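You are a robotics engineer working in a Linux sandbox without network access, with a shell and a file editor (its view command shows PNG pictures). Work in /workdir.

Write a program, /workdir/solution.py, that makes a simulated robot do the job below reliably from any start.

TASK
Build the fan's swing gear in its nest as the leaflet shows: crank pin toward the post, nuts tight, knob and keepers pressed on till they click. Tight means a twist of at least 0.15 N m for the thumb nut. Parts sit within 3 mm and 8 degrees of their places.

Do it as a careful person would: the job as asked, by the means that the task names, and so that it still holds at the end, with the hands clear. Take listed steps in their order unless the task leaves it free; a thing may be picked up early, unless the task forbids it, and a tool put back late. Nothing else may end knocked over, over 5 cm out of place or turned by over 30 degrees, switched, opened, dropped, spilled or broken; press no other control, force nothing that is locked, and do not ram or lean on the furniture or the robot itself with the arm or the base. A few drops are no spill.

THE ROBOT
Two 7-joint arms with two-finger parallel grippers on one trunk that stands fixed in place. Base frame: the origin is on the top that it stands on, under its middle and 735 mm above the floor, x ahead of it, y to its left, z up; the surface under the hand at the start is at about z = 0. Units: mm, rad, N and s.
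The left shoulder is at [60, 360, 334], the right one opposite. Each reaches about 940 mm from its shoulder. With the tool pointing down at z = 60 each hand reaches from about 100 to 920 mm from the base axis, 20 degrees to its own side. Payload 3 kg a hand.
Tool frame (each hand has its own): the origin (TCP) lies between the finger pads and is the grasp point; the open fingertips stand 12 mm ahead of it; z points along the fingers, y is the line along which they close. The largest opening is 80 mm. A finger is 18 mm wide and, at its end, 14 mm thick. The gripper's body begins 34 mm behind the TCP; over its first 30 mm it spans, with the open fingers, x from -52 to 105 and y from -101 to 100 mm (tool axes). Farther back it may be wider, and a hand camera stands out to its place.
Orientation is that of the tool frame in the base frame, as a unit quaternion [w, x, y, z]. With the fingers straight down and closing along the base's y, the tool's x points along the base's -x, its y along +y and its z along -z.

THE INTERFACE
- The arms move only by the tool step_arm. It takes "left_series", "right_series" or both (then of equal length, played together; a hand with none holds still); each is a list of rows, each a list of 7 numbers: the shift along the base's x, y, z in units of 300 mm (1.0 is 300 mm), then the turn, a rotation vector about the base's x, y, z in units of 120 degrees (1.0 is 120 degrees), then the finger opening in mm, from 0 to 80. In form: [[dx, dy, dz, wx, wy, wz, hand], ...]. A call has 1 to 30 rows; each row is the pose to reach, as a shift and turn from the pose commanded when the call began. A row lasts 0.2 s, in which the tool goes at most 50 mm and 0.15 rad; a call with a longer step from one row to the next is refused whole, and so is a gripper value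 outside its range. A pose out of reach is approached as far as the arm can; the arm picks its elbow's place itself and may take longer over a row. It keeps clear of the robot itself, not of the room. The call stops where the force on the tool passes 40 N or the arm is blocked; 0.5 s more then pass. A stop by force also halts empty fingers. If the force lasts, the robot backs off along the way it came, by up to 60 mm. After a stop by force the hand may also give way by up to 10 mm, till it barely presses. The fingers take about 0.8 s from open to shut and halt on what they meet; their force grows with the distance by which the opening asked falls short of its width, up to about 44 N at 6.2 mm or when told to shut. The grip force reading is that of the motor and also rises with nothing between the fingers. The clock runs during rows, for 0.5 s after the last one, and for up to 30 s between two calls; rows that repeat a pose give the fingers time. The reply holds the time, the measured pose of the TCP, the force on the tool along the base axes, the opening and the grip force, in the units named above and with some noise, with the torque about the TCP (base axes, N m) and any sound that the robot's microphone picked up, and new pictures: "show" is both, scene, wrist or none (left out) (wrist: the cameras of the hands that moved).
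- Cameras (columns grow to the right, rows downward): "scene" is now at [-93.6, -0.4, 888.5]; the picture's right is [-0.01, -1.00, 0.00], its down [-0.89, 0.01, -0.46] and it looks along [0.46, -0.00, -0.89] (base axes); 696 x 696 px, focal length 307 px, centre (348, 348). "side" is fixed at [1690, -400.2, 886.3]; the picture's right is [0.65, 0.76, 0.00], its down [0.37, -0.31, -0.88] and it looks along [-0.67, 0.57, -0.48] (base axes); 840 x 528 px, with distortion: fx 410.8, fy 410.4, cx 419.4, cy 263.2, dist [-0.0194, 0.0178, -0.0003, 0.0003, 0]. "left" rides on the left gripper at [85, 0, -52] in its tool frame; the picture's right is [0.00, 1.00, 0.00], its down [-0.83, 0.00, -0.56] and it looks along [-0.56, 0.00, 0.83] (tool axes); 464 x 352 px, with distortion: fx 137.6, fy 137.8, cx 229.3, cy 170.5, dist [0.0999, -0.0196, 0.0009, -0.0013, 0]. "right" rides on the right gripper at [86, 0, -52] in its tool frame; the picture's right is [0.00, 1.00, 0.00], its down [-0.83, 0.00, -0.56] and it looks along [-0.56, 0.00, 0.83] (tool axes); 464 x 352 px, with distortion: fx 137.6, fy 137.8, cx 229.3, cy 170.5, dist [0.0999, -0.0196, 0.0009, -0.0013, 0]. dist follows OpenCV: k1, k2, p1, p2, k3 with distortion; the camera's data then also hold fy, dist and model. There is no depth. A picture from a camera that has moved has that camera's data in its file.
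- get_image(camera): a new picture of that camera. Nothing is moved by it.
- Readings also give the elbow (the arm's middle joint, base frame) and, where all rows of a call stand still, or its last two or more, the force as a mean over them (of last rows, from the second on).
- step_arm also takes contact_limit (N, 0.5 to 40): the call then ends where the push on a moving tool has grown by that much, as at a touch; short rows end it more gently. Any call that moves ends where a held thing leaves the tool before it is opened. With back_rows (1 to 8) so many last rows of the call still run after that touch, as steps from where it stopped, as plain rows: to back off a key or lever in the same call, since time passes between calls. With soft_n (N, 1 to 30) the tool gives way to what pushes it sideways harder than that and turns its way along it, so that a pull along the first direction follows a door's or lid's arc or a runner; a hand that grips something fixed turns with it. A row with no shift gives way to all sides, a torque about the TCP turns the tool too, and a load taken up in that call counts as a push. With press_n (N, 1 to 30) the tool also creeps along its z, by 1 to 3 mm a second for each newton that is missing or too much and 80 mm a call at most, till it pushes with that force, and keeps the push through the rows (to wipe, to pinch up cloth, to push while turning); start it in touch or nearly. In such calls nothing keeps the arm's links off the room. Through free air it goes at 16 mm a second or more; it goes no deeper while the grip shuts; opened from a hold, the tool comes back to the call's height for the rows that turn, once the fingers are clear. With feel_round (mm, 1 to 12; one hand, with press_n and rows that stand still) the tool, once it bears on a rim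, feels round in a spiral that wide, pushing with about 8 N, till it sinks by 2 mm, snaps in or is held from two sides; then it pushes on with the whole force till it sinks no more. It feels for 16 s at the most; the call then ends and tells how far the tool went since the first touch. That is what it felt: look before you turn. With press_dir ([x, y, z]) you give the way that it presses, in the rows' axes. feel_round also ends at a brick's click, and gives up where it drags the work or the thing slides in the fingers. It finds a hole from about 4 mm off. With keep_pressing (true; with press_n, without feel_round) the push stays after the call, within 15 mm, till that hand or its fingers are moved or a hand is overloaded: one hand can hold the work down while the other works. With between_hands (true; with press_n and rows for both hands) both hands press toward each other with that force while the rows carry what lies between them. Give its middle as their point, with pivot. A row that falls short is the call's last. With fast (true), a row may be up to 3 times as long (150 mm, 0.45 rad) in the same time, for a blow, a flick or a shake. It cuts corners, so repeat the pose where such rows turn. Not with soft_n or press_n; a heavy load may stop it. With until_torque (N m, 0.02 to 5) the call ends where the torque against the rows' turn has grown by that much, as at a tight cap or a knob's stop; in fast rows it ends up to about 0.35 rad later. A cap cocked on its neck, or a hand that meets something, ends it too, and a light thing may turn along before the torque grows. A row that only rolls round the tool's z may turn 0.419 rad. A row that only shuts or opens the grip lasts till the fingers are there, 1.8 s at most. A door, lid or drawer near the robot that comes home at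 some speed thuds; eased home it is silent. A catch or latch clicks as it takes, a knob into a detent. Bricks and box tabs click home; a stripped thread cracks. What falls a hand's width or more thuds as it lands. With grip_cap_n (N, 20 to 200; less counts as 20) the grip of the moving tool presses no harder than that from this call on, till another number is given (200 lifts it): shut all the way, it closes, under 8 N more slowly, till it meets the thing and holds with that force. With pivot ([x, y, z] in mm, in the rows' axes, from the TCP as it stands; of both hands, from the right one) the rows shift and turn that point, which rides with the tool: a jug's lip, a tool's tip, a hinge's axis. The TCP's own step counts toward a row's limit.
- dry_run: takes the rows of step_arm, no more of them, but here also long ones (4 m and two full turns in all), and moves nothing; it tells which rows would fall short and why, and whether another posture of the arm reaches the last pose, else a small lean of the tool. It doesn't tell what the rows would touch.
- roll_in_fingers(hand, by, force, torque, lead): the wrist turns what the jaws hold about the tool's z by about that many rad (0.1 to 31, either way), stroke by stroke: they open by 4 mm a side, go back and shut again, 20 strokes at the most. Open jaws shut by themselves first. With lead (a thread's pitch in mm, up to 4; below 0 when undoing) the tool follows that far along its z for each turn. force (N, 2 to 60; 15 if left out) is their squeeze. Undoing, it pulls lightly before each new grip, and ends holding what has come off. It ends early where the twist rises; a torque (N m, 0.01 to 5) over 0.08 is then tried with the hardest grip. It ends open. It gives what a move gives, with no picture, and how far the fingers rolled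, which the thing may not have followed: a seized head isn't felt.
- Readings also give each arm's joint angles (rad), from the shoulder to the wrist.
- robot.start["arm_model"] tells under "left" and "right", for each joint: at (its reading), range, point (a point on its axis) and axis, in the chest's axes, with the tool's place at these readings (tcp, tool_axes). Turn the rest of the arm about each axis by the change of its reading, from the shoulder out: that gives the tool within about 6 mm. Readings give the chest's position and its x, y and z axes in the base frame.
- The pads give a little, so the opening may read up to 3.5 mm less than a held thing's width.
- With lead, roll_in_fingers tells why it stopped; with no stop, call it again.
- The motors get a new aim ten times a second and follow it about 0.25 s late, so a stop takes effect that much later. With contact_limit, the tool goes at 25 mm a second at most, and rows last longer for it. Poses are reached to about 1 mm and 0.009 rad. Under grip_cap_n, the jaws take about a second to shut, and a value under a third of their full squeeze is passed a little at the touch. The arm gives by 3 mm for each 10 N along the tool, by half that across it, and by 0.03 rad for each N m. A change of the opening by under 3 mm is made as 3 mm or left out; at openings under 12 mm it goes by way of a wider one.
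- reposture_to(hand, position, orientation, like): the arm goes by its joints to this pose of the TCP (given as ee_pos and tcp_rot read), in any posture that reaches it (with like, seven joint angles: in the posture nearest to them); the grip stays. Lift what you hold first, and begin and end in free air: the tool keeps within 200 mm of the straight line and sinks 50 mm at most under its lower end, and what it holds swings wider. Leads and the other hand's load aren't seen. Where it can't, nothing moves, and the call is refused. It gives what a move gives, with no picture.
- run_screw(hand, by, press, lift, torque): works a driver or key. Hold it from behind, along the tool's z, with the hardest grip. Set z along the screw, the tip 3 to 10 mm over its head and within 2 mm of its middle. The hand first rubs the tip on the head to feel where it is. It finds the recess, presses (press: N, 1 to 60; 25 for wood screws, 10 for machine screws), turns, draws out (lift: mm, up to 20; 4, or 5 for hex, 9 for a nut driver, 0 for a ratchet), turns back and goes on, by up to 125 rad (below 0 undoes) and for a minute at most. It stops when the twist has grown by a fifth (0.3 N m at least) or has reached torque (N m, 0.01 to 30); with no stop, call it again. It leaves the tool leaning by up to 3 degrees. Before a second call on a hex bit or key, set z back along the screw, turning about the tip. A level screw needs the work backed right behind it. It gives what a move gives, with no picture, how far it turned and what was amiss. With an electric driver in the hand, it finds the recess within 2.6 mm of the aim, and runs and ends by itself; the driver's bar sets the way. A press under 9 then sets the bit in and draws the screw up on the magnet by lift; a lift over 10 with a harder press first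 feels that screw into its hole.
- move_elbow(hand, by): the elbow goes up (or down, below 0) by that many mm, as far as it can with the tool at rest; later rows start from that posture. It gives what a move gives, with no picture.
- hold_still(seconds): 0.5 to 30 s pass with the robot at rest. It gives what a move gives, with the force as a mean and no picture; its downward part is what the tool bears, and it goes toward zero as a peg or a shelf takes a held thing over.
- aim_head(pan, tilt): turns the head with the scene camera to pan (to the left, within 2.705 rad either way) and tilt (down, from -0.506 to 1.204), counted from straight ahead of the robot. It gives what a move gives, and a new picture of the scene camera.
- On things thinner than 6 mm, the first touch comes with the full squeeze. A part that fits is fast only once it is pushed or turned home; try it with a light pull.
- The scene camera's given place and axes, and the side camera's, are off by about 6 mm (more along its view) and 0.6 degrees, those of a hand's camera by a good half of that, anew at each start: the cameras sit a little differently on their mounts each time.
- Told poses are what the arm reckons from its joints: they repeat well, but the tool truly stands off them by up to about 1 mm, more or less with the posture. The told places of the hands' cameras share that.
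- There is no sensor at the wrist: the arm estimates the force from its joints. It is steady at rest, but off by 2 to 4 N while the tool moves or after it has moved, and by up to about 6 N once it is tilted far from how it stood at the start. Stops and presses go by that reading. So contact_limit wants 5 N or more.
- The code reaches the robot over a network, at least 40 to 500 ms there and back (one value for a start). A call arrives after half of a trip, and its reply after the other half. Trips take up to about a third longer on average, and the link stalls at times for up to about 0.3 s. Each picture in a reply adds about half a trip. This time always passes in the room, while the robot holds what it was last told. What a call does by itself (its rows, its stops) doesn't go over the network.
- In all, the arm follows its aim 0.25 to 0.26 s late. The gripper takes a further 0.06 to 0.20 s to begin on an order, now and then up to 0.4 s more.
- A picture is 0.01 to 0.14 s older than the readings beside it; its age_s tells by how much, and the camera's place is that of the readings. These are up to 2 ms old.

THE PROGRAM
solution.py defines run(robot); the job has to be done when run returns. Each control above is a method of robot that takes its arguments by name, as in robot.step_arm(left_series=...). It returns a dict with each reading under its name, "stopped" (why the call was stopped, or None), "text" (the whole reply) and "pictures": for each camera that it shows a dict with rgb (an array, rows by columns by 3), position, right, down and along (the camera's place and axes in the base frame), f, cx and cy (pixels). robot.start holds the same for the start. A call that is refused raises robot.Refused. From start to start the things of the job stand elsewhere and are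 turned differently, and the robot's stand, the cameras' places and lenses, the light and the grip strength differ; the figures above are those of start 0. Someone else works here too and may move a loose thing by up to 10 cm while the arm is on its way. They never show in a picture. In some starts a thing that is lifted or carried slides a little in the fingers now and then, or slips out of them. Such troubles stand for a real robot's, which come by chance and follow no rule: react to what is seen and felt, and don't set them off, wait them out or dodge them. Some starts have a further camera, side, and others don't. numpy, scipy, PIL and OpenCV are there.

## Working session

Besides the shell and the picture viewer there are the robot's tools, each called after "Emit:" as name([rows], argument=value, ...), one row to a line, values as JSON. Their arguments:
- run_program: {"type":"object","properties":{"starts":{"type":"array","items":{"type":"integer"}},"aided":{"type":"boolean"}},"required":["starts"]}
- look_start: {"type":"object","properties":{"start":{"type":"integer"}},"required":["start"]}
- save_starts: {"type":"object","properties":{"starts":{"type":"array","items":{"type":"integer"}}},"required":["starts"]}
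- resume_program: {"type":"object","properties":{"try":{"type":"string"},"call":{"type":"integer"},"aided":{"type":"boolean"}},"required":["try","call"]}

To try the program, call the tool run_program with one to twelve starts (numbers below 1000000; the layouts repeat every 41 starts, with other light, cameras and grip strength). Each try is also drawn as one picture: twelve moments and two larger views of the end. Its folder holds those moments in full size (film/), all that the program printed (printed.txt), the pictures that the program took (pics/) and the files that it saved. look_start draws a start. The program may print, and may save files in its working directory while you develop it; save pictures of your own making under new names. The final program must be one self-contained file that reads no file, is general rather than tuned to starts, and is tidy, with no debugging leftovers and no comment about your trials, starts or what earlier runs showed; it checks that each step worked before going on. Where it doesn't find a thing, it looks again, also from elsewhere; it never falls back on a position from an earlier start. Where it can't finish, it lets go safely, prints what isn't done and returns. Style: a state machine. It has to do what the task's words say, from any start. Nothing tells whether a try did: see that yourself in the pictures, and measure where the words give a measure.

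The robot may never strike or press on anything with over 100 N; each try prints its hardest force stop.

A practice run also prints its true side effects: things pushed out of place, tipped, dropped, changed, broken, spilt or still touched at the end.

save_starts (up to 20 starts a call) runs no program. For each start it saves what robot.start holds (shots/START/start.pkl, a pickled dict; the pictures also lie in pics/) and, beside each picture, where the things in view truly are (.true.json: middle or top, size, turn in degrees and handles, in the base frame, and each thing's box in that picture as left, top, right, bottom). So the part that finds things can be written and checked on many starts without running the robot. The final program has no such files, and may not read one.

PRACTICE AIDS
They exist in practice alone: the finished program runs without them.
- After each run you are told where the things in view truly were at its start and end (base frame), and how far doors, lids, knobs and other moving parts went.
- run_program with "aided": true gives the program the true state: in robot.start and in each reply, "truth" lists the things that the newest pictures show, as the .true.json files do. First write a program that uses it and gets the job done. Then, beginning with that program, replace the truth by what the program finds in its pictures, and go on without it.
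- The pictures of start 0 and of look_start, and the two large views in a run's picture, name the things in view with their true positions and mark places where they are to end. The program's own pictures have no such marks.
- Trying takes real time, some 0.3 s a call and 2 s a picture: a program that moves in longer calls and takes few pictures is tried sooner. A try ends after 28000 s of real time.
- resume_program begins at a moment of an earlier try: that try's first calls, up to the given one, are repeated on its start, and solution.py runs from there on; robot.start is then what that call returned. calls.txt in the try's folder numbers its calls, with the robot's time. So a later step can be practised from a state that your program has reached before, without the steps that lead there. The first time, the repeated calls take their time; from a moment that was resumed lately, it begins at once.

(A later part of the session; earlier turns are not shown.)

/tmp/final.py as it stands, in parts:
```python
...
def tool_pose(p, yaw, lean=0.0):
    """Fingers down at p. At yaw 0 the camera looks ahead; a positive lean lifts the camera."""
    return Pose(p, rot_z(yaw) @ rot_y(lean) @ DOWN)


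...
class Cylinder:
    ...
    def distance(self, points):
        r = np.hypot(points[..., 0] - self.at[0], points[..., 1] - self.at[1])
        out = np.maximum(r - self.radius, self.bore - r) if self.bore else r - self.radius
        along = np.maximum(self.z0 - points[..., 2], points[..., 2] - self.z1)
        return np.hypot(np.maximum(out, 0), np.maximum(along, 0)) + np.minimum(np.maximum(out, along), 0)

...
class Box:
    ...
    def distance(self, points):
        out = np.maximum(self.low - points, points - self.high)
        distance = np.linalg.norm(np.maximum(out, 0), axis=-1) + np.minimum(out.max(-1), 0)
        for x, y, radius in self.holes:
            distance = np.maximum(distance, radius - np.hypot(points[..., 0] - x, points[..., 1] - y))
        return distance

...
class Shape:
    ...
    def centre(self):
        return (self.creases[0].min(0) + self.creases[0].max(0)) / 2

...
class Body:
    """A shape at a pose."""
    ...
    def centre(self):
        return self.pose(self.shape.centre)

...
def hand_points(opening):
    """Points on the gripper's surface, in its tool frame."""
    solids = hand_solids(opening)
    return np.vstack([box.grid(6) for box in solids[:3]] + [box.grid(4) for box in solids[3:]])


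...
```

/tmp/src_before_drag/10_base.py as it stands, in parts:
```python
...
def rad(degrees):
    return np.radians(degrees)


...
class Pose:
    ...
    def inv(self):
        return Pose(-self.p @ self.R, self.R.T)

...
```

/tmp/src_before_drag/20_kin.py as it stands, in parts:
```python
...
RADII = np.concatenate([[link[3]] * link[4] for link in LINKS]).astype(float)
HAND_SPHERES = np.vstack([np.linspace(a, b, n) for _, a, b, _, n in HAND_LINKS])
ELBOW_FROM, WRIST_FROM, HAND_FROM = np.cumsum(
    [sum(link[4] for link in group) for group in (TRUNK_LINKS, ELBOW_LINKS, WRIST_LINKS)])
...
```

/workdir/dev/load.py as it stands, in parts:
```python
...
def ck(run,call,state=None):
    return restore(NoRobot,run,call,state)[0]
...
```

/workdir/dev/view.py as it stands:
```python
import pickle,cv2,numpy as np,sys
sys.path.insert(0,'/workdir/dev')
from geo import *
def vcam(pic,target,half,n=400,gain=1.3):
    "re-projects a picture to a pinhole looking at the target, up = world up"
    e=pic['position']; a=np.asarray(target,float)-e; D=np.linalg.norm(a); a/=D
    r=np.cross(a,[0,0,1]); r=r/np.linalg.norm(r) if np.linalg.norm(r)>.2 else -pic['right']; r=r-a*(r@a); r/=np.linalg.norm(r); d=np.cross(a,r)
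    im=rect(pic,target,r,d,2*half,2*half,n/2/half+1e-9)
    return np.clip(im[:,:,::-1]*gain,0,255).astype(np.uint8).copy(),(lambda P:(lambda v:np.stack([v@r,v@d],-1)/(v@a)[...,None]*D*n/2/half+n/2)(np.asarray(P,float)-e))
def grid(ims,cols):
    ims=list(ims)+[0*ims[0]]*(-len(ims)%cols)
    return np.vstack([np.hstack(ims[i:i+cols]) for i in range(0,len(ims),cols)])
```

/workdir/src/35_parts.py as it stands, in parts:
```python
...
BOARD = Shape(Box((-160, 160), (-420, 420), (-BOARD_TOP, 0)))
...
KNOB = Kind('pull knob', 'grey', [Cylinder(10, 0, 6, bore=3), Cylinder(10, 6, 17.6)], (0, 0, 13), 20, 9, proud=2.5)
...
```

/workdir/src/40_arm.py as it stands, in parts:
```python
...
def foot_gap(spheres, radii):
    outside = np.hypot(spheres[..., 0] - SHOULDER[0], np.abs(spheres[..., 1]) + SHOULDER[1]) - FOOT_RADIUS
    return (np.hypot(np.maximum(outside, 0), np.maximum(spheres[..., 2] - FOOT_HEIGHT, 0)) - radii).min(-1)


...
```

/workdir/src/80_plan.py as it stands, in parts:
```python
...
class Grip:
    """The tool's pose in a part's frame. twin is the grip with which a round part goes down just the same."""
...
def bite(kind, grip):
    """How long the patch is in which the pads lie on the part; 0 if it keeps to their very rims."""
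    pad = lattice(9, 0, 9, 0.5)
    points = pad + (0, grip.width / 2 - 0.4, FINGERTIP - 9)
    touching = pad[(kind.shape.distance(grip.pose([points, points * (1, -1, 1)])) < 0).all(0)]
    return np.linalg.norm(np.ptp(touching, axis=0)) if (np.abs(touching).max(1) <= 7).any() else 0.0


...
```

Emit:
run_program(starts=[20,21,22,23,24,25,26,27,28,29], aided=false)

```text
start 20: the program ran to its end; ended at 1346 s after 620 calls; force stops 0; side effects: none; picture: runs/036_start20/film.png
truly, at the start (base frame, mm): worm shaft middle [295.0, 220.0, 26.0], turned -90.0 degrees; idler gear middle [340.0, 448.0, 23.0], turned -169.0 degrees; crank gear middle [457.0, 307.0, 44.0], turned -94.0 degrees; worm gear middle [490.0, 10.0, 20.0], turned 143.0 degrees; gear case lid middle [430.0, -175.0, 23.0], turned -90.0 degrees; swing link middle [335.0, -150.0, 23.0], turned -90.0 degrees; thumb nut middle [300.0, -205.0, 19.0], turned 102.0 degrees; thumb nut middle [225.0, -394.0, 7.0], turned -166.0 degrees; pull knob middle [207.0, -304.0, 21.0], turned -126.0 degrees; link keeper middle [428.0, -391.0, 6.0], turned 90.0 degrees; swing gear leaflet middle [632.0, 50.0, 133.0], turned -90.0 degrees; gear case middle [360.0, 32.0, 45.0], turned -90.0 degrees; swing gear board middle [360.0, 50.0, 14.0], turned -90.0 degrees
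truly, at the end (base frame, mm): worm shaft middle [355.0, 101.0, 33.0], turned -90.0 degrees; idler gear middle [360.0, 56.0, 35.0], turned -180.0 degrees; crank gear middle [360.0, 26.0, 47.0], turned -88.0 degrees; gear case lid middle [361.0, 56.0, 49.0], turned -91.0 degrees; swing link middle [359.0, -10.0, 67.0], turned -90.0 degrees; thumb nut middle [401.0, 50.0, 66.0], turned 52.0 degrees; thumb nut middle [319.0, 51.0, 66.0], turned -142.0 degrees; pull knob middle [360.0, 82.0, 79.0], turned 14.0 degrees; link keeper middle [360.0, 19.0, 75.0], turned 144.0 degrees; link keeper middle [359.0, -38.0, 75.0], turned 90.0 degrees
step 14 t 1346 cpu 108 MB 428 []

start 21: the program ran to its end; ended at 1477 s after 612 calls; force stops 0; side effects: none; picture: runs/036_start21/film.png
truly, at the start (base frame, mm): worm shaft middle [294.0, 220.0, 26.0], turned -90.0 degrees; clutch spindle middle [270.0, 300.0, 44.0], turned -90.0 degrees; crank gear middle [351.0, 328.0, 44.0], turned 89.0 degrees; worm gear middle [488.0, 162.0, 20.0], turned 42.0 degrees; gear case lid middle [454.0, -254.0, 23.0], turned -162.0 degrees; swing link middle [335.0, -150.0, 23.0], turned -90.0 degrees; thumb nut middle [111.0, -111.0, 7.0], turned -33.0 degrees; thumb nut middle [279.0, -366.0, 19.0], turned 82.0 degrees; pull knob middle [187.0, -332.0, 9.0], turned -77.0 degrees; link keeper middle [422.0, -350.0, 18.0], turned -13.0 degrees; link keeper middle [360.0, -360.0, 18.0], turned -116.0 degrees; swing gear leaflet middle [632.0, 50.0, 133.0], turned -90.0 degrees; gear case middle [360.0, 32.0, 45.0], turned -90.0 degrees; swing gear board middle [360.0, 50.0, 14.0], turned -90.0 degrees
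truly, at the end (base frame, mm): worm shaft middle [354.0, 101.0, 33.0], turned -90.0 degrees; clutch spindle middle [360.0, 82.0, 47.0], turned -72.0 degrees; crank gear middle [360.0, 26.0, 47.0], turned -91.0 degrees; gear case lid middle [360.0, 55.0, 49.0], turned -90.0 degrees; swing link middle [360.0, -10.0, 67.0], turned -91.0 degrees; thumb nut middle [401.0, 49.0, 66.0], turned 120.0 degrees; thumb nut middle [319.0, 50.0, 66.0], turned 14.0 degrees; pull knob middle [360.0, 82.0, 79.0], turned -59.0 degrees; link keeper middle [360.0, 18.0, 75.0], turned 24.0 degrees; link keeper middle [359.0, -38.0, 75.0], turned -118.0 degrees
step 14 t 1477 cpu 113 MB 411 []

start 22: the program ran to its end; ended at 1535 s after 613 calls; force stops 0; side effects: none; picture: runs/036_start22/film.png
truly, at the start (base frame, mm): worm shaft middle [294.0, 220.0, 26.0], turned -90.0 degrees; clutch spindle middle [270.0, 300.0, 44.0], turned -90.0 degrees; idler gear middle [422.0, 353.0, 23.0], turned 50.0 degrees; crank gear middle [350.0, 404.0, 44.0], turned 111.0 degrees; worm gear middle [442.0, 264.0, 20.0], turned 93.0 degrees; clutch spring middle [108.0, -170.0, 5.0], turned 60.0 degrees; gear case lid middle [430.0, -175.0, 23.0], turned -90.0 degrees; swing link middle [335.0, -150.0, 23.0], turned -90.0 degrees; thumb nut middle [54.0, -145.0, 7.0], turned -54.0 degrees; thumb nut middle [217.0, -222.0, 19.0], turned 29.0 degrees; pull knob middle [243.0, -349.0, 21.0], turned 169.0 degrees; link keeper middle [402.0, -275.0, 18.0], turned -80.0 degrees; link keeper middle [396.0, -361.0, 18.0], turned 76.0 degrees; swing gear leaflet middle [632.0, 50.0, 133.0], turned -90.0 degrees; gear case middle [360.0, 32.0, 45.0], turned -90.0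 degrees; swing gear board middle [360.0, 50.0, 14.0], turned -90.0 degrees
truly, at the end (base frame, mm): worm shaft middle [354.0, 101.0, 33.0], turned -90.0 degrees; idler gear middle [361.0, 56.0, 35.0], turned 49.0 degrees; crank gear middle [360.0, 26.0, 47.0], turned -89.0 degrees; worm gear middle [361.0, 82.0, 38.0], turned 44.0 degrees; gear case lid middle [360.0, 55.0, 49.0], turned -90.0 degrees; swing link middle [360.0, -9.0, 67.0], turned -91.0 degrees; thumb nut middle [319.0, 50.0, 66.0], turned 161.0 degrees; thumb nut middle [401.0, 50.0, 66.0], turned 85.0 degrees; pull knob middle [360.0, 82.0, 79.0], turned -81.0 degrees; link keeper middle [360.0, 19.0, 75.0], turned -121.0 degrees; link keeper middle [360.0, -38.0, 75.0], turned 116.0 degrees
step 14 t 1535 cpu 117 MB 413 []

start 23: the program ran to its end; ended at 1517 s after 600 calls; force stops 0; side effects: none; picture: runs/036_start23/film.png
truly, at the start (base frame, mm): worm shaft middle [294.0, 120.0, 26.0], turned -90.0 degrees; clutch spindle middle [270.0, 200.0, 44.0], turned -90.0 degrees; idler gear middle [401.0, 297.0, 23.0], turned -163.0 degrees; crank gear middle [342.0, 215.0, 44.0], turned 15.0 degrees; worm gear middle [478.0, -149.0, 20.0], turned 38.0 degrees; gear case lid middle [454.0, -352.0, 23.0], turned 173.0 degrees; swing link middle [335.0, -250.0, 23.0], turned -90.0 degrees; thumb nut middle [276.0, -183.0, 19.0], turned 81.0 degrees; thumb nut middle [229.0, -328.0, 19.0], turned -177.0 degrees; pull knob middle [219.0, -491.0, 9.0], turned 12.0 degrees; link keeper middle [468.0, -272.0, 18.0], turned 103.0 degrees; link keeper middle [379.0, -437.0, 18.0], turned 136.0 degrees; swing gear leaflet middle [632.0, -50.0, 133.0], turned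 -90.0 degrees; gear case middle [360.0, -68.0, 45.0], turned -90.0 degrees; swing gear board middle [360.0, -50.0, 14.0], turned -90.0 degrees
truly, at the end (base frame, mm): worm shaft middle [356.0, 1.0, 33.0], turned -91.0 degrees; clutch spindle middle [361.0, -19.0, 47.0], turned -82.0 degrees; idler gear middle [360.0, -44.0, 35.0], turned 176.0 degrees; crank gear middle [360.0, -75.0, 47.0], turned -92.0 degrees; worm gear middle [360.0, -19.0, 38.0], turned 115.0 degrees; gear case lid middle [361.0, -45.0, 49.0], turned -91.0 degrees; swing link middle [360.0, -110.0, 67.0], turned -90.0 degrees; thumb nut middle [401.0, -51.0, 66.0], turned 23.0 degrees; thumb nut middle [319.0, -50.0, 66.0], turned 2.0 degrees; pull knob middle [361.0, -19.0, 79.0], turned 143.0 degrees; link keeper middle [360.0, -82.0, 75.0], turned 32.0 degrees; link keeper middle [359.0, -138.0, 75.0], turned -167.0 degrees
step 14 t 1517 cpu 103 MB 412 []

start 24: the program ran to its end; ended at 1449 s after 615 calls; force stops 0; side effects: none; picture: runs/036_start24/film.png
truly, at the start (base frame, mm): worm shaft middle [295.0, 220.0, 26.0], turned -90.0 degrees; clutch spindle middle [270.0, 300.0, 44.0], turned -90.0 degrees; idler gear middle [458.0, 409.0, 23.0], turned -26.0 degrees; crank gear middle [422.0, 276.0, 44.0], turned 115.0 degrees; worm gear middle [485.0, -22.0, 20.0], turned -146.0 degrees; gear case lid middle [438.0, -239.0, 23.0], turned 81.0 degrees; swing link middle [335.0, -150.0, 23.0], turned -90.0 degrees; thumb nut middle [217.0, -80.0, 19.0], turned -152.0 degrees; thumb nut middle [225.0, -276.0, 19.0], turned -179.0 degrees; pull knob middle [278.0, -245.0, 21.0], turned 96.0 degrees; link keeper middle [418.0, -402.0,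 6.0], turned 26.0 degrees; swing gear leaflet middle [632.0, 64.0, 133.0], turned -90.0 degrees; gear case middle [360.0, 32.0, 45.0], turned -90.0 degrees; swing gear board middle [360.0, 50.0, 14.0], turned -90.0 degrees
truly, at the end (base frame, mm): worm shaft middle [355.0, 101.0, 33.0], turned -91.0 degrees; clutch spindle middle [360.0, 82.0, 47.0], turned -72.0 degrees; idler gear middle [360.0, 56.0, 35.0], turned -26.0 degrees; crank gear middle [360.0, 26.0, 47.0], turned -89.0 degrees; gear case lid middle [361.0, 55.0, 49.0], turned -90.0 degrees; swing link middle [360.0, -10.0, 67.0], turned -91.0 degrees; thumb nut middle [401.0, 50.0, 66.0], turned -165.0 degrees; thumb nut middle [319.0, 51.0, 66.0], turned -35.0 degrees; pull knob middle [360.0, 82.0, 79.0], turned 97.0 degrees; link keeper middle [360.0, 19.0, 75.0], turned -45.0 degrees; link keeper middle [359.0, -38.0, 75.0], turned 5.0 degrees
step 14 t 1449 cpu 102 MB 411 []

start 25: the program ran to its end; ended at 1493 s after 593 calls; force stops 1, the hardest at 40 N; side effects: none; picture: runs/036_start25/film.png
truly, at the start (base frame, mm): worm shaft middle [294.0, 220.0, 26.0], turned -90.0 degrees; clutch spindle middle [270.0, 300.0, 44.0], turned -90.0 degrees; idler axle middle [270.0, 370.0, 32.0], turned -90.0 degrees; idler gear middle [387.0, 449.0, 23.0], turned 5.0 degrees; crank gear middle [455.0, 327.0, 44.0], turned -110.0 degrees; worm gear middle [497.0, 9.0, 20.0], turned -60.0 degrees; clutch spring middle [220.0, -185.0, 17.0], turned -105.0 degrees; gear case lid middle [426.0, -210.0, 23.0], turned 71.0 degrees; swing link middle [335.0, -150.0, 23.0], turned -90.0 degrees; thumb nut middle [263.0, -95.0, 19.0], turned 113.0 degrees; thumb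 nut middle [206.0, -249.0, 19.0], turned 151.0 degrees; pull knob middle [270.0, -393.0, 9.0], turned 89.0 degrees; swing gear leaflet middle [632.0, 50.0, 133.0], turned -90.0 degrees; gear case middle [360.0, 32.0, 45.0], turned -90.0 degrees; swing gear board middle [360.0, 50.0, 14.0], turned -90.0 degrees
truly, at the end (base frame, mm): worm shaft middle [355.0, 100.0, 33.0], turned -90.0 degrees; clutch spindle middle [360.0, 81.0, 47.0], turned -80.0 degrees; idler axle middle [360.0, 56.0, 35.0], turned -66.0 degrees; idler gear middle [360.0, 56.0, 35.0], turned 5.0 degrees; crank gear middle [360.0, 25.0, 47.0], turned -92.0 degrees; worm gear middle [360.0, 81.0, 38.0], turned 16.0 degrees; clutch spring middle [360.0, 82.0, 51.0], turned -145.0 degrees; gear case lid middle [360.0, 54.0, 49.0], turned -90.0 degrees; swing link middle [360.0, -10.0, 67.0], turned -90.0 degrees; thumb nut middle [401.0, 49.0, 66.0], turned 1.0 degrees; thumb nut middle [319.0, 50.0, 66.0], turned -98.0 degrees; pull knob middle [360.0, 81.0, 79.0], turned 37.0 degrees; link keeper middle [359.0, -39.0, 75.0], turned 174.0 degrees; link keeper middle [360.0, 18.0, 75.0], turned -93.0 degrees
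step 14 t 1493 cpu 110 MB 413 ['6 the clutch spring is not where it was']

start 26: the program ran to its end; ended at 1429 s after 630 calls; force stops 0; side effects: none; picture: runs/036_start26/film.png
truly, at the start (base frame, mm): worm shaft middle [294.0, 220.0, 26.0], turned -90.0 degrees; clutch spindle middle [270.0, 300.0, 44.0], turned -90.0 degrees; idler gear middle [473.0, 308.0, 23.0], turned 165.0 degrees; crank gear middle [363.0, 428.0, 44.0], turned -112.0 degrees; worm gear middle [485.0, 167.0, 20.0], turned 104.0 degrees; gear case lid middle [437.0, -285.0, 23.0], turned 79.0 degrees; swing link middle [335.0, -150.0, 23.0], turned -90.0 degrees; thumb nut middle [298.0, -321.0, 19.0], turned -16.0 degrees; pull knob middle [165.0, -229.0, 9.0], turned -36.0 degrees; link keeper middle [496.0, -190.0, 18.0], turned 178.0 degrees; link keeper middle [336.0, -379.0, 6.0], turned -15.0 degrees; swing gear leaflet middle [632.0, 50.0, 133.0], turned -90.0 degrees; gear case middle [360.0, 32.0, 45.0], turned -90.0 degrees; swing gear board middle [360.0, 50.0, 14.0], turned -90.0 degrees
truly, at the end (base frame, mm): worm shaft middle [354.0, 101.0, 33.0], turned -90.0 degrees; clutch spindle middle [360.0, 82.0, 47.0], turned -75.0 degrees; idler gear middle [360.0, 56.0, 35.0], turned -113.0 degrees; crank gear middle [360.0, 26.0, 47.0], turned -90.0 degrees; worm gear middle [359.0, 82.0, 38.0], turned 30.0 degrees; gear case lid middle [360.0, 55.0, 49.0], turned -90.0 degrees; swing link middle [360.0, -10.0, 67.0], turned -91.0 degrees; thumb nut middle [401.0, 49.0, 66.0], turned -20.0 degrees; thumb nut middle [319.0, 50.0, 66.0], turned 44.0 degrees; pull knob middle [360.0, 82.0, 79.0], turned 55.0 degrees; link keeper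 middle [360.0, 19.0, 75.0], turned 168.0 degrees; link keeper middle [359.0, -38.0, 75.0], turned -103.0 degrees
step 14 t 1429 cpu 110 MB 427 ['13 the fingers do not hold the keeper']

start 27: the program ran to its end; ended at 2128 s after 801 calls; force stops 0; side effects: none; picture: runs/036_start27/film.png
truly, at the start (base frame, mm): worm shaft middle [294.0, 220.0, 26.0], turned -90.0 degrees; idler gear middle [378.0, 452.0, 23.0], turned 21.0 degrees; crank gear middle [451.0, 379.0, 44.0], turned 133.0 degrees; worm gear middle [391.0, 233.0, 20.0], turned 14.0 degrees; gear case lid middle [379.0, -376.0, 22.0], turned -14.0 degrees; swing link middle [335.0, -150.0, 23.0], turned -90.0 degrees; link keeper middle [431.0, -260.0, 18.0], turned -35.0 degrees; swing gear leaflet middle [634.0, 63.0, 133.0], turned -89.0 degrees; gear case middle [360.0, 32.0, 45.0], turned -90.0 degrees; swing gear board middle [360.0, 50.0, 14.0], turned -90.0 degrees
truly, at the end (base frame, mm): worm shaft middle [356.0, 101.0, 33.0], turned -91.0 degrees; idler gear middle [360.0, 56.0, 35.0], turned 21.0 degrees; crank gear middle [360.0, 25.0, 47.0], turned -91.0 degrees; gear case lid middle [361.0, 55.0, 49.0], turned -91.0 degrees; swing link middle [359.0, -10.0, 67.0], turned -90.0 degrees; thumb nut middle [401.0, 49.0, 66.0], turned -55.0 degrees; thumb nut middle [319.0, 50.0, 66.0], turned 122.0 degrees; pull knob middle [168.0, -319.0, 10.0], turned 92.0 degrees
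step 11 t 2128 cpu 435 MB 421 ['11 no grip on the pull knob', '11 no grip on the pull knob', '11 no grip on the pull knob', '11 no grip on the pull knob', 'gave up']

start 28: the program ran to its end; ended at 1731 s after 665 calls; force stops 0; side effects: none; picture: runs/036_start28/film.png
truly, at the start (base frame, mm): worm shaft middle [244.0, 270.0, 26.0], turned -90.0 degrees; clutch spindle middle [220.0, 350.0, 44.0], turned -90.0 degrees; idler gear middle [365.0, 466.0, 23.0], turned 121.0 degrees; crank gear middle [262.0, 494.0, 44.0], turned 176.0 degrees; worm gear middle [449.0, 83.0, 20.0], turned -9.0 degrees; gear case lid middle [380.0, -125.0, 23.0], turned -90.0 degrees; swing link middle [285.0, -100.0, 23.0], turned -90.0 degrees; thumb nut middle [155.0, -33.0, 19.0], turned 159.0 degrees; thumb nut middle [31.0, -235.0, 7.0], turned 128.0 degrees; pull knob middle [165.0, -225.0, 21.0], turned 60.0 degrees; link keeper middle [304.0, -298.0, 18.0], turned -62.0 degrees; link keeper middle [320.0, -226.0, 18.0], turned -62.0 degrees; swing gear leaflet middle [582.0, 100.0, 133.0], turned -90.0 degrees; gear case middle [310.0, 82.0, 45.0], turned -90.0 degrees
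truly, at the end (base frame, mm): worm shaft middle [305.0, 151.0, 33.0], turned -90.0 degrees; idler gear middle [310.0, 106.0, 35.0], turned 121.0 degrees; crank gear middle [310.0, 76.0, 47.0], turned -86.0 degrees; worm gear middle [310.0, 132.0, 38.0], turned 68.0 degrees; gear case lid middle [311.0, 106.0, 49.0], turned -90.0 degrees; swing link middle [310.0, 40.0, 67.0], turned -91.0 degrees; thumb nut middle [351.0, 100.0, 66.0], turned -30.0 degrees; thumb nut middle [269.0, 101.0, 66.0], turned 38.0 degrees; pull knob middle [310.0, 132.0, 79.0], turned -21.0 degrees; link keeper middle [310.0, 69.0, 75.0], turned -103.0 degrees; link keeper middle [309.0, 12.0, 75.0], turned -116.0 degrees
step 14 t 1731 cpu 196 MB 438 []

start 29: the program ran to its end; ended at 1665 s after 618 calls; force stops 0; side effects: none; picture: runs/036_start29/film.png
truly, at the start (base frame, mm): worm shaft middle [295.0, 220.0, 26.0], turned -90.0 degrees; clutch spindle middle [270.0, 300.0, 44.0], turned -90.0 degrees; idler gear middle [330.0, 339.0, 23.0], turned -165.0 degrees; crank gear middle [320.0, 429.0, 44.0], turned -139.0 degrees; worm gear middle [471.0, 100.0, 20.0], turned -16.0 degrees; gear case lid middle [413.0, -360.0, 23.0], turned -180.0 degrees; swing link middle [335.0, -150.0, 23.0], turned -90.0 degrees; thumb nut middle [147.0, -79.0, 7.0], turned 96.0 degrees; pull knob middle [185.0, -294.0, 9.0], turned 28.0 degrees; link keeper middle [477.0, -279.0, 18.0], turned -8.0 degrees; link keeper middle [385.0, -249.0, 18.0], turned 31.0 degrees; swing gear leaflet middle [632.0, 50.0, 133.0], turned -90.0 degrees; gear case middle [360.0, 32.0, 45.0], turned -90.0 degrees; swing gear board middle [360.0, 50.0, 14.0], turned -90.0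 degrees
truly, at the end (base frame, mm): worm shaft middle [354.0, 101.0, 33.0], turned -90.0 degrees; crank gear middle [360.0, 25.0, 47.0], turned -91.0 degrees; gear case lid middle [361.0, 54.0, 49.0], turned -90.0 degrees; swing link middle [360.0, -10.0, 67.0], turned -91.0 degrees; thumb nut middle [401.0, 49.0, 66.0], turned -135.0 degrees; thumb nut middle [319.0, 50.0, 66.0], turned 99.0 degrees; pull knob middle [360.0, 81.0, 79.0], turned 108.0 degrees; link keeper middle [360.0, -39.0, 75.0], turned -38.0 degrees; link keeper middle [360.0, 18.0, 75.0], turned -3.0 degrees
step 14 t 1665 cpu 154 MB 425 ['12 the keeper is not where it was']
```

```bash
cd /workdir; awk '/step 11 pull knob: choose/{f=1} f' runs/036_start27/dev.txt | cut -c1-200 | head -120; grep -n "fit pull knob" runs/036_start27/dev.txt | head -3
```

```text
[523] t=1263 cpu=107 pic=117 step 11 pull knob: choose
  plan 33.13 False risk 9.3 right [ 183.92 -319.3    37.34] yaw 40 lean 50 -> [ 126.2  -225.67   37.34] yaw 40 lean 50
[523] t=1263 cpu=124 pic=117 step 11 pull knob: approach
[526] t=1293 cpu=124 pic=117 step 11 pull knob: drag
  touched [ 0.58  0.1  -2.74] [ 2.3 -1.7 -0.5]
  pressing [ 0.48  0.6  -2.84] [ 2.8 -2.5  2.7]
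  dragged [-0.1  0.1  0.8] [-57.73  93.64   0.  ] [ 3.  -2.3  2.9]
[530] t=1300 cpu=124 pic=117 step 11 pull knob: find_again
  inspect pull knob [ 171.77 -321.39    5.14] 0.66
  inspect pull knob [ 171.77 -321.39   12.14] 0.63
    end -1 0.59 0.68
  fit pull knob [ 173.13 -321.11   10.83] [ 1.  0. -0.] 0 [2.02 0.85 0.85] []
  inspect pull knob [ 171.77 -321.39   12.14] 0.63
    end -1 0.61 0.66
  fit pull knob [ 173.16 -321.24   10.89] [ 1.    0.03 -0.  ] 2 [1.87 0.84 0.82] []
[544] t=1336 cpu=137 pic=120 step 11 pull knob: survey
[544] t=1336 cpu=137 pic=120 step 11 pull knob: choose
  plan 35.78 False risk 8.7 right [ 183.77 -316.05   37.34] yaw 40 lean 50 -> [ 125.89 -222.51   37.34] yaw 40 lean 50
[544] t=1336 cpu=155 pic=120 step 11 pull knob: approach
[549] t=1369 cpu=155 pic=120 step 11 pull knob: drag
  touched [-0.27 -0.05 -3.44] [ 3.3 -0.5  2.6]
  pressing [-0.27 -0.05 -3.54] [ 2.6 -0.7  5.4]
  dragged [-0.9  3.2  0.6] [-57.88  93.54   0.  ] [ 5.4 -1.1  4.3]
[553] t=1376 cpu=155 pic=120 step 11 pull knob: find_again
  inspect pull knob [ 170.82 -319.48    5.14] 0.66
  inspect pull knob [ 170.82 -319.48   12.14] 0.63
    end -1 0.61 0.64
  fit pull knob [ 171.89 -319.09   10.72] [ 1.    0.03 -0.  ] 2 [1.95 0.83 0.9 ] []
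  inspect pull knob [ 170.82 -319.48   12.14] 0.63
    end -1 0.61 0.64
  fit pull knob [ 171.8  -319.19   10.62] [ 1.    0.03 -0.  ] 2 [1.85 0.84 0.83] []
[568] t=1414 cpu=166 pic=123 step 11 pull knob: survey
[568] t=1414 cpu=166 pic=123 step 11 pull knob: choose
  plan 31.07 False risk 9.6 right [ 183.21 -319.19   37.34] yaw 0 lean 50 -> [ 202.06 -283.91   37.34] yaw 0 lean 50
[568] t=1414 cpu=182 pic=123 step 11 pull knob: approach
[573] t=1444 cpu=182 pic=123 step 11 pull knob: drag
  touched [-0.41  0.09  7.06] [ 2.1 -0.7  1.5]
  pressing [-0.41  0.09  7.06] [ 2.1 -0.7  1.6]
  dragged [18.85 35.28  0.  ] [18.85 35.28  0.  ] [-0.4 -0.9 -0.7]
[577] t=1450 cpu=182 pic=123 step 11 pull knob: find_again
  inspect pull knob [ 174.76 -315.68    5.14] 0.29
  inspect pull knob [ 174.76 -315.68   12.14] 0.5
    end -1 0.72 0.53
  fit pull knob [ 171.85 -319.3    10.65] [-1.   -0.04  0.  ] -178 [1.96 0.8  0.93] []
  inspect pull knob [ 173.32 -318.57   12.14] 0.59
    end -1 0.72 0.52
  fit pull knob [ 171.82 -319.3    10.66] [-1.   -0.04  0.  ] -178 [1.99 0.8  0.9 ] []
[593] t=1488 cpu=192 pic=126 step 11 pull knob: survey
[593] t=1488 cpu=192 pic=126 step 11 pull knob: choose
  plan 34.12 False risk 9.1 right [ 183.23 -316.3    37.34] yaw 0 lean 50 -> [ 201.81 -280.88   37.34] yaw 0 lean 50
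[593] t=1488 cpu=212 pic=126 step 11 pull knob: approach
[598] t=1524 cpu=212 pic=126 step 11 pull knob: drag
  touched [ 0.57  0.7  -3.64] [ 2.2 -0.5  0.1]
  pressing [ 0.87  0.6  -4.24] [ 2.9 -0.6  1.7]
  dragged [18.58 35.42  0.  ] [18.58 35.42  0.  ] [ 1.3 -0.6 -1.4]
[602] t=1533 cpu=212 pic=126 step 11 pull knob: find_again
  inspect pull knob [ 173.07 -315.65    5.14] 0.3
  inspect pull knob [ 173.07 -317.09    5.14] 0.53
    end -1 0.72 0.57
  fit pull knob [ 171.44 -319.17   10.35] [-1.   -0.04  0.  ] -88 [1.96 0.8  0.91] []
  inspect pull knob [ 171.63 -318.54   12.14] 0.61
    end -1 0.72 0.57
  fit pull knob [ 171.39 -319.17   10.3 ] [-1.   -0.04  0.  ] -88 [1.99 0.8  0.89] []
[618] t=1570 cpu=222 pic=129 step 11 pull knob: survey
[618] t=1570 cpu=222 pic=129 step 11 pull knob: choose
  plan 36.26 False risk 9.2 right [ 182.   -313.98   37.34] yaw 40 lean 50 -> [ 200.66 -278.6    37.34] yaw 40 lean 50
[618] t=1570 cpu=241 pic=129 step 11 pull knob: approach
[623] t=1604 cpu=241 pic=129 step 11 pull knob: drag
  touched [-0.1  -0.12  7.16] [ 1.8  0.4 -1.2]
  pressing [-0.1  -0.12  7.16] [ 1.6  0.3 -1.1]
  dragged [18.66 35.38  0.  ] [18.66 35.38  0.  ] [ 0.9 -0.8 -2.4]
[627] t=1611 cpu=241 pic=129 step 11 pull knob: find_again
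  inspect pull knob [ 174.17 -315.56    5.14] 0.3
  inspect pull knob [ 172.72 -317.      5.14] 0.52
    end -1 0.72 0.51
  fit pull knob [ 171.35 -319.17   10.78] [-1.   -0.04  0.  ] -177 [1.97 0.81 0.92] []
  inspect pull knob [ 171.28 -318.45   12.14] 0.6
    end -1 0.72 0.5
  fit pull knob [ 171.21 -319.06   10.67] [-1.   -0.03  0.  ] -178 [1.92 0.79 0.86] []
[643] t=1649 cpu=251 pic=132 step 11 pull knob: survey
[643] t=1649 cpu=251 pic=132 step 11 pull knob: choose
  plan 38.26 False risk 9.3 right [ 182.61 -316.06   37.34] yaw 0 lean 50 -> [ 201.45 -280.78   37.34] yaw 0 lean 50
[643] t=1649 cpu=270 pic=132 step 11 pull knob: approach
[648] t=1684 cpu=270 pic=132 step 11 pull knob: drag
  touched [ 0.59  0.66 -3.54] [ 2.3  0.  -1.2]
  pressing [ 0.09  0.56 -3.94] [5.1 0.1 3.2]
  dragged [18.84 35.29  0.  ] [18.84 35.29  0.  ] [ 1.7 -0.8 -0.1]
[652] t=1694 cpu=270 pic=132 step 11 pull knob: find_again
  inspect pull knob [ 172.71 -314.1     5.14] 0.24
  inspect pull knob [ 172.71 -315.55    5.14] 0.41
    end -1 0.72 0.52
  fit pull knob [ 169.43 -319.09   10.32] [-1.   -0.04 -0.  ] -88 [1.93 0.79 0.93] []
  inspect pull knob [ 171.27 -318.43   12.14] 0.59
    end -1 0.72 0.54
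  fit pull knob [ 169.33 -319.12   10.2 ] [-1.   -0.02  0.  ] -179 [1.96 0.79 0.78] []
[668] t=1730 cpu=280 pic=135 step 11 pull knob: survey
[668] t=1730 cpu=280 pic=135 step 11 pull knob: choose
  plan 40.06 False risk 10.2 right [ 179.94 -313.93   37.34] yaw 40 lean 50 -> [ 201.68 -274.53   37.34] yaw 40 lean 50
[668] t=1730 cpu=295 pic=135 step 11 pull knob: approach
[673] t=1761 cpu=295 pic=135 step 11 pull knob: drag
  touched [ 0.26 -0.17  9.76] [-0.4  1.  -0.8]
  pressing [ 0.26 -0.17  9.66] [-0.4  0.9 -0.8]
  dragged [21.74 39.4   0.  ] [21.74 39.4   0.  ] [ 0.1  0.  -2.6]
[677] t=1768 cpu=295 pic=135 step 11 pull knob: find_again
  inspect pull knob [ 173.74 -311.49    5.14] 0.13
  inspect pull knob [ 173.74 -311.49   19.14] 0.24
    end -1 0.72 0.69
  fit pull knob [ 168.82 -319.33   10.13] [ 1.    0.01 -0.  ] 1 [1.75 0.75 0.86] []
  inspect pull knob [ 170.85 -318.71   12.14] 0.57
    end -1 0.72 0.71
  fit pull knob [ 169.32 -319.25   10.48] [ 1.    0.02 -0.  ] 1 [1.86 0.77 0.88] []
[693] t=1805 cpu=306 pic=138 step 11 pull knob: survey
[693] t=1805 cpu=306 pic=138 step 11 pull knob: choose
  plan 54.65 False risk 10.1 right [ 180.52 -315.08   37.34] yaw 20 lean 50 -> [ 202.18 -275.64   37.34] yaw 20 lean 50
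[693] t=1805 cpu=320 pic=138 step 11 pull knob: approach
[698] t=1834 cpu=320 pic=138 step 11 pull knob: drag
  touched [ 0.98  0.28 -3.84] [ 1.7  0.2 -0.1]
  pressing [ 1.48  0.48 -4.54] [1.9 0.1 1.8]
  dragged [21.66 39.44  0.  ] [21.66 39.44  0.  ] [ 1.4 -1.  -1. ]
[702] t=1843 cpu=320 pic=138 step 11 pull knob: find_again
55:  fit pull knob [ 173.39 -321.56   10.55] [ 1.    0.03 -0.  ] 2 [2.02 0.84 0.9 ] []
58:  fit pull knob [ 173.31 -321.49   10.58] [1.   0.03 0.  ] 92 [2.04 0.83 0.83] []
348:  fit pull knob [ 173.13 -321.11   10.83] [ 1.  0. -0.] 0 [2.02 0.85 0.85] []
```

```bash
cd /workdir; python3 - <<'E'
import pickle
T=pickle.load(open('runs/036_start25/trace.pkl','rb'))
for t in T:
    if isinstance(t[3],dict) and t[3].get('stopped') and ('40' in t[3]['stopped'] or 'pass' in t[3]['stopped'] or 'block' in t[3]['stopped']): print(t[0],t[1],{k:(len(v) if 'series' in k else v) for k,v in t[2].items()},t[3]['stopped'],t[3]['right_ft_force'],t[3]['left_ft_force'])
E
grep -n "pressed None" -B8 -A6 runs/036_start25/dev.txt | cut -c1-220; grep -h "  crank" runs/036_start28/dev.txt; grep -c . runs/036_start*/dev.txt; grep -n "False risk" runs/036_start*/dev.txt | cut -c1-200
```

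```text
571 step_arm {'left_series': 9, 'press_n': 30, 'press_dir': [0, 0, -1]} stopped in row 5 (left hand): the force on the tool passed its limit at 40 N (the readings are from after the stop); the commanded pose is now the measured one [0.4, -1.0, 0.2] [-1.3, -0.6, 2.9]
  crank -3.0000000000000004 -2.9 [-0.12  0.31 -0.02] 0.8 0.93 0.49 []
  crank -3.0000000000000004 -6.3 [ 0.06  0.67 -0.05] 0.78 0.86 0.51 []
  crank 3.0000000000000004 2.9 [ 0.06  0.86 -0.03] 0.72 0.71 0.51 []
  crank 0.0 2.0 [ 0.14  0.5  -0.03] 0.75 0.98 0.52 []
runs/036_start20/dev.txt:414
runs/036_start21/dev.txt:412
runs/036_start22/dev.txt:395
runs/036_start23/dev.txt:389
runs/036_start24/dev.txt:399
runs/036_start25/dev.txt:389
runs/036_start26/dev.txt:412
runs/036_start27/dev.txt:520
runs/036_start28/dev.txt:427
runs/036_start29/dev.txt:413
runs/036_start20/dev.txt:261:  plan 8.75 False risk 2.3 right [ 226.23 -397.73   18.65] yaw -60 lean 38 -> [ 412.96 -178.01   30.65] yaw 30 lean 38
runs/036_start21/dev.txt:312:  plan 9.45 False risk 1.6 right [ 191.33 -329.17   27.88] yaw 30 lean 53 -> [ 363.68 -247.38   39.88] yaw 30 lean 53
runs/036_start26/dev.txt:251:  plan 9.43 False risk 2.0 right [ 192.54 -416.02   15.83] yaw -10 lean 45 -> [ 365.53 -246.74   28.02] yaw 30 lean 45
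runs/036_start27/dev.txt:221:  plan 6.17 False risk 1.5 left [ 187.66 -207.78   21.78] yaw -2 lean -1 -> [ 413.71 -191.86   31.2 ] yaw -30 lean 30
runs/036_start27/dev.txt:268:  plan 10.52 False risk 2.6 right [ 188.86 -279.82   22.36] yaw -148 lean -9 -> [ 412.97 -194.09   32.16] yaw 120 lean -30
runs/036_start27/dev.txt:338:  plan 33.13 False risk 9.3 right [ 183.92 -319.3    37.34] yaw 40 lean 50 -> [ 126.2  -225.67   37.34] yaw 40 lean 50
runs/036_start27/dev.txt:354:  plan 35.78 False risk 8.7 right [ 183.77 -316.05   37.34] yaw 40 lean 50 -> [ 125.89 -222.51   37.34] yaw 40 lean 50
runs/036_start27/dev.txt:370:  plan 31.07 False risk 9.6 right [ 183.21 -319.19   37.34] yaw 0 lean 50 -> [ 202.06 -283.91   37.34] yaw 0 lean 50
runs/036_start27/dev.txt:386:  plan 34.12 False risk 9.1 right [ 183.23 -316.3    37.34] yaw 0 lean 50 -> [ 201.81 -280.88   37.34] yaw 0 lean 50
runs/036_start27/dev.txt:402:  plan 36.26 False risk 9.2 right [ 182.   -313.98   37.34] yaw 40 lean 50 -> [ 200.66 -278.6    37.34] yaw 40 lean 50
runs/036_start27/dev.txt:418:  plan 38.26 False risk 9.3 right [ 182.61 -316.06   37.34] yaw 0 lean 50 -> [ 201.45 -280.78   37.34] yaw 0 lean 50
runs/036_start27/dev.txt:434:  plan 40.06 False risk 10.2 right [ 179.94 -313.93   37.34] yaw 40 lean 50 -> [ 201.68 -274.53   37.34] yaw 40 lean 50
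runs/036_start27/dev.txt:450:  plan 54.65 False risk 10.1 right [ 180.52 -315.08   37.34] yaw 20 lean 50 -> [ 202.18 -275.64   37.34] yaw 20 lean 50
runs/036_start27/dev.txt:466:  plan 58.14 False risk 10.2 right [ 180.24 -315.02   37.34] yaw 20 lean 50 -> [ 200.84 -275.01   37.34] yaw 20 lean 50
runs/036_start28/dev.txt:88:  plan 11.43 False risk 0.4 right [224.92 348.98  57.52] yaw -20 lean 53 -> [388.9  383.65  29.01] yaw 30 lean -30
runs/036_start28/dev.txt:281:  plan 9.44 False risk 2.8 left [  31.02 -225.48   15.96] yaw -93 lean -30 -> [ 354.07 -152.02   27.96] yaw -120 lean -30
runs/036_start29/dev.txt:254:  plan 15.03 False risk 6.9 right [ 180.78 -424.52   17.24] yaw -20 lean 53 -> [ 413.65 -175.61   29.24] yaw 60 lean 53
```

```bash
cd /workdir; ls dev runs | head -100 | tr '\n' ' '; grep -il "lump" dev/* runs/*/*.py 2>/dev/null | head; cat > /tmp/k1.py <<'E'
exec(open('/workdir/dev/load.py').read())
j=ck('036_start27',523,'choose'); c=j.cell; part=[p for p in c.loose if p.kind is KNOB][0]
print(part.centre,part.pose.axis,c.board.p)
res=[]
for yaw,lean in [(y,l) for y in (0,5,10,15) for l in range(35,66,5)]+[(y,l) for y in (180,185,190,195) for l in (-20,-25,-30,-35)]:
    best=None
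    for dx in np.arange(0,22,1.):
        for z in np.arange(10,30,1.):
            t=tool_pose((part.centre[0]+dx,part.centre[1],z),rad(yaw),rad(lean))
            t0=tool_pose(t.p,rad(0 if yaw<90 else 180),rad(lean))
            if bite(KNOB,Grip(part.pose.inv()@t0,20,0))<4: continue
            pts=t(hand_points(26)); clear=min(Body(BOARD,c.board).distance(pts).min(),pts[:,2].min())
            fg=foot_gap(t(HAND_SPHERES),RADII[HAND_FROM:])
            s=min(fg+6,(clear-0.8)*1.0)
            if best is None or s>best[0]: best=(s,dx,z,fg,clear)
    print(yaw,lean,np.round(best,1))
E
timeout 550 python3 /tmp/k1.py
```

```text
dev: base0.py cell0.py col0.py falls.py geo.py harness.py kin0.py load.py run_drop.py run_full.py run_log.py shapefit.py simple.py stub.py tr.py view.py  runs: 002_start0 003_start0 004_start0 005_start1 006_start1 007_start1 008_start1 009_start2 010_start2 011_start2 012_start2 013_start2 014_start2 015_start2 016_start1 016_start15 016_start3 016_start9 017_start0 017_start1 017_start10 017_start4 017_start5 017_start6 017_start7 017_start8 018_start1 019_start1 020_start0 020_start1 020_start12 020_start13 020_start15 020_start3 020_start4 020_start5 020_start6 020_start9 021_start0 021_start1 021_start10 021_start11 021_start2 021_start3 021_start4 021_start5 021_start7 021_start8 022_start0 023_start0 024_start12 024_start15 024_start6 024_start9 025_start17 026_start12 026_start13 026_start14 026_start16 026_start17 026_start18 026_start19 026_start2 026_start4 026_start6 027_start0 027_start1 027_start2 027_start3 027_start5 027_start7 028_start10 028_start11 028_start15 028_start8 029_start10 029_start13 029_start17 029_start41 029_start42 029_start44 runs/007_start1/solution.py
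runs/008_start1/solution.py
runs/009_start2/solution.py
runs/010_start2/solution.py
runs/011_start2/solution.py
runs/012_start2/solution.py
runs/013_start2/solution.py
runs/014_start2/solution.py
runs/015_start2/solution.py
runs/016_start1/solution.py
[ 173.31 -321.49   10.14] [ 1.    0.03 -0.  ] [360.34  49.82  12.14]
0 35 [-16.3  19.   12.  -22.3  -3. ]
0 40 [ -7.  20.  12. -13.  -3.]
0 45 [-1.6 17.  17.  -7.2 -0.8]
0 50 [-0.5  9.  24.  -6.2  0.3]
0 55 [-5.3  0.  22.  -8.7 -4.5]
0 60 [-6.3  0.  22.  -9.1 -5.5]
0 65 [-6.3  2.  23.  -7.4 -5.5]
5 35 [-17.  19.  12. -23.  -3.]
5 40 [ -7.3  20.   12.  -13.3  -3.2]
5 45 [-1.6 17.  17.  -7.3 -0.8]
5 50 [-0.5  9.  24.  -6.1  0.3]
5 55 [-5.3  0.  22.  -6.3 -4.5]
5 60 [-6.3  0.  22.  -6.7 -5.5]
5 65 [-6.3  2.  23.  -5.  -5.5]
10 35 [-17.3  19.   12.  -23.3  -3.3]
10 40 [ -7.5  20.   12.  -13.5  -4.1]
10 45 [-1.6 17.  17.  -7.4 -0.8]
10 50 [-0.5  9.  24.  -6.1  0.3]
10 55 [-5.3  0.  22.  -5.7 -4.5]
10 60 [-6.3  0.  22.  -4.3 -5.5]
10 65 [-6.3  2.  23.  -2.7 -5.5]
15 35 [-17.5  19.   12.  -23.5  -4.9]
15 40 [ -7.6  20.   12.  -13.6  -5.2]
15 45 [-2.4 16.  17.  -8.4 -0.8]
15 50 [-0.5  9.  24.  -6.1  0.3]
15 55 [-5.3  0.  22.  -5.6 -4.5]
15 60 [-6.3  0.  22.  -3.5 -5.5]
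15 65 [-6.3  2.  23.  -1.9 -5.5]
180 -20 [ 0.8 18.  17.  -4.6  1.6]
180 -25 [ 3.5 16.  19.  -1.5  4.3]
180 -30 [ 0.9  8.  23.  -4.4  1.7]
180 -35 [-5.4  0.  24.  -7.4 -4.6]
185 -20 [ 0.6 17.  18.  -5.4  1.4]
185 -25 [ 2.8 14.  19.  -3.2  4.1]
185 -30 [ 1.   7.  24.  -5.   2.7]
185 -35 [-5.4  0.  24.  -6.9 -4.6]
190 -20 [-0.6 16.  17.  -6.2  0.2]
190 -25 [ 2.1 14.  20.  -3.   2.9]
190 -30 [ 1.3  7.  24.  -4.7  2.7]
190 -35 [-5.4  0.  24.  -6.5 -4.6]
195 -20 [-1.1 15.  20.  -7.1  0.2]
195 -25 [ 1.1 12.  19.  -4.9  2.3]
195 -30 [ 1.4  7.  24.  -4.6  2.7]
195 -35 [-5.4  0.  24.  -6.4 -4.6]
```

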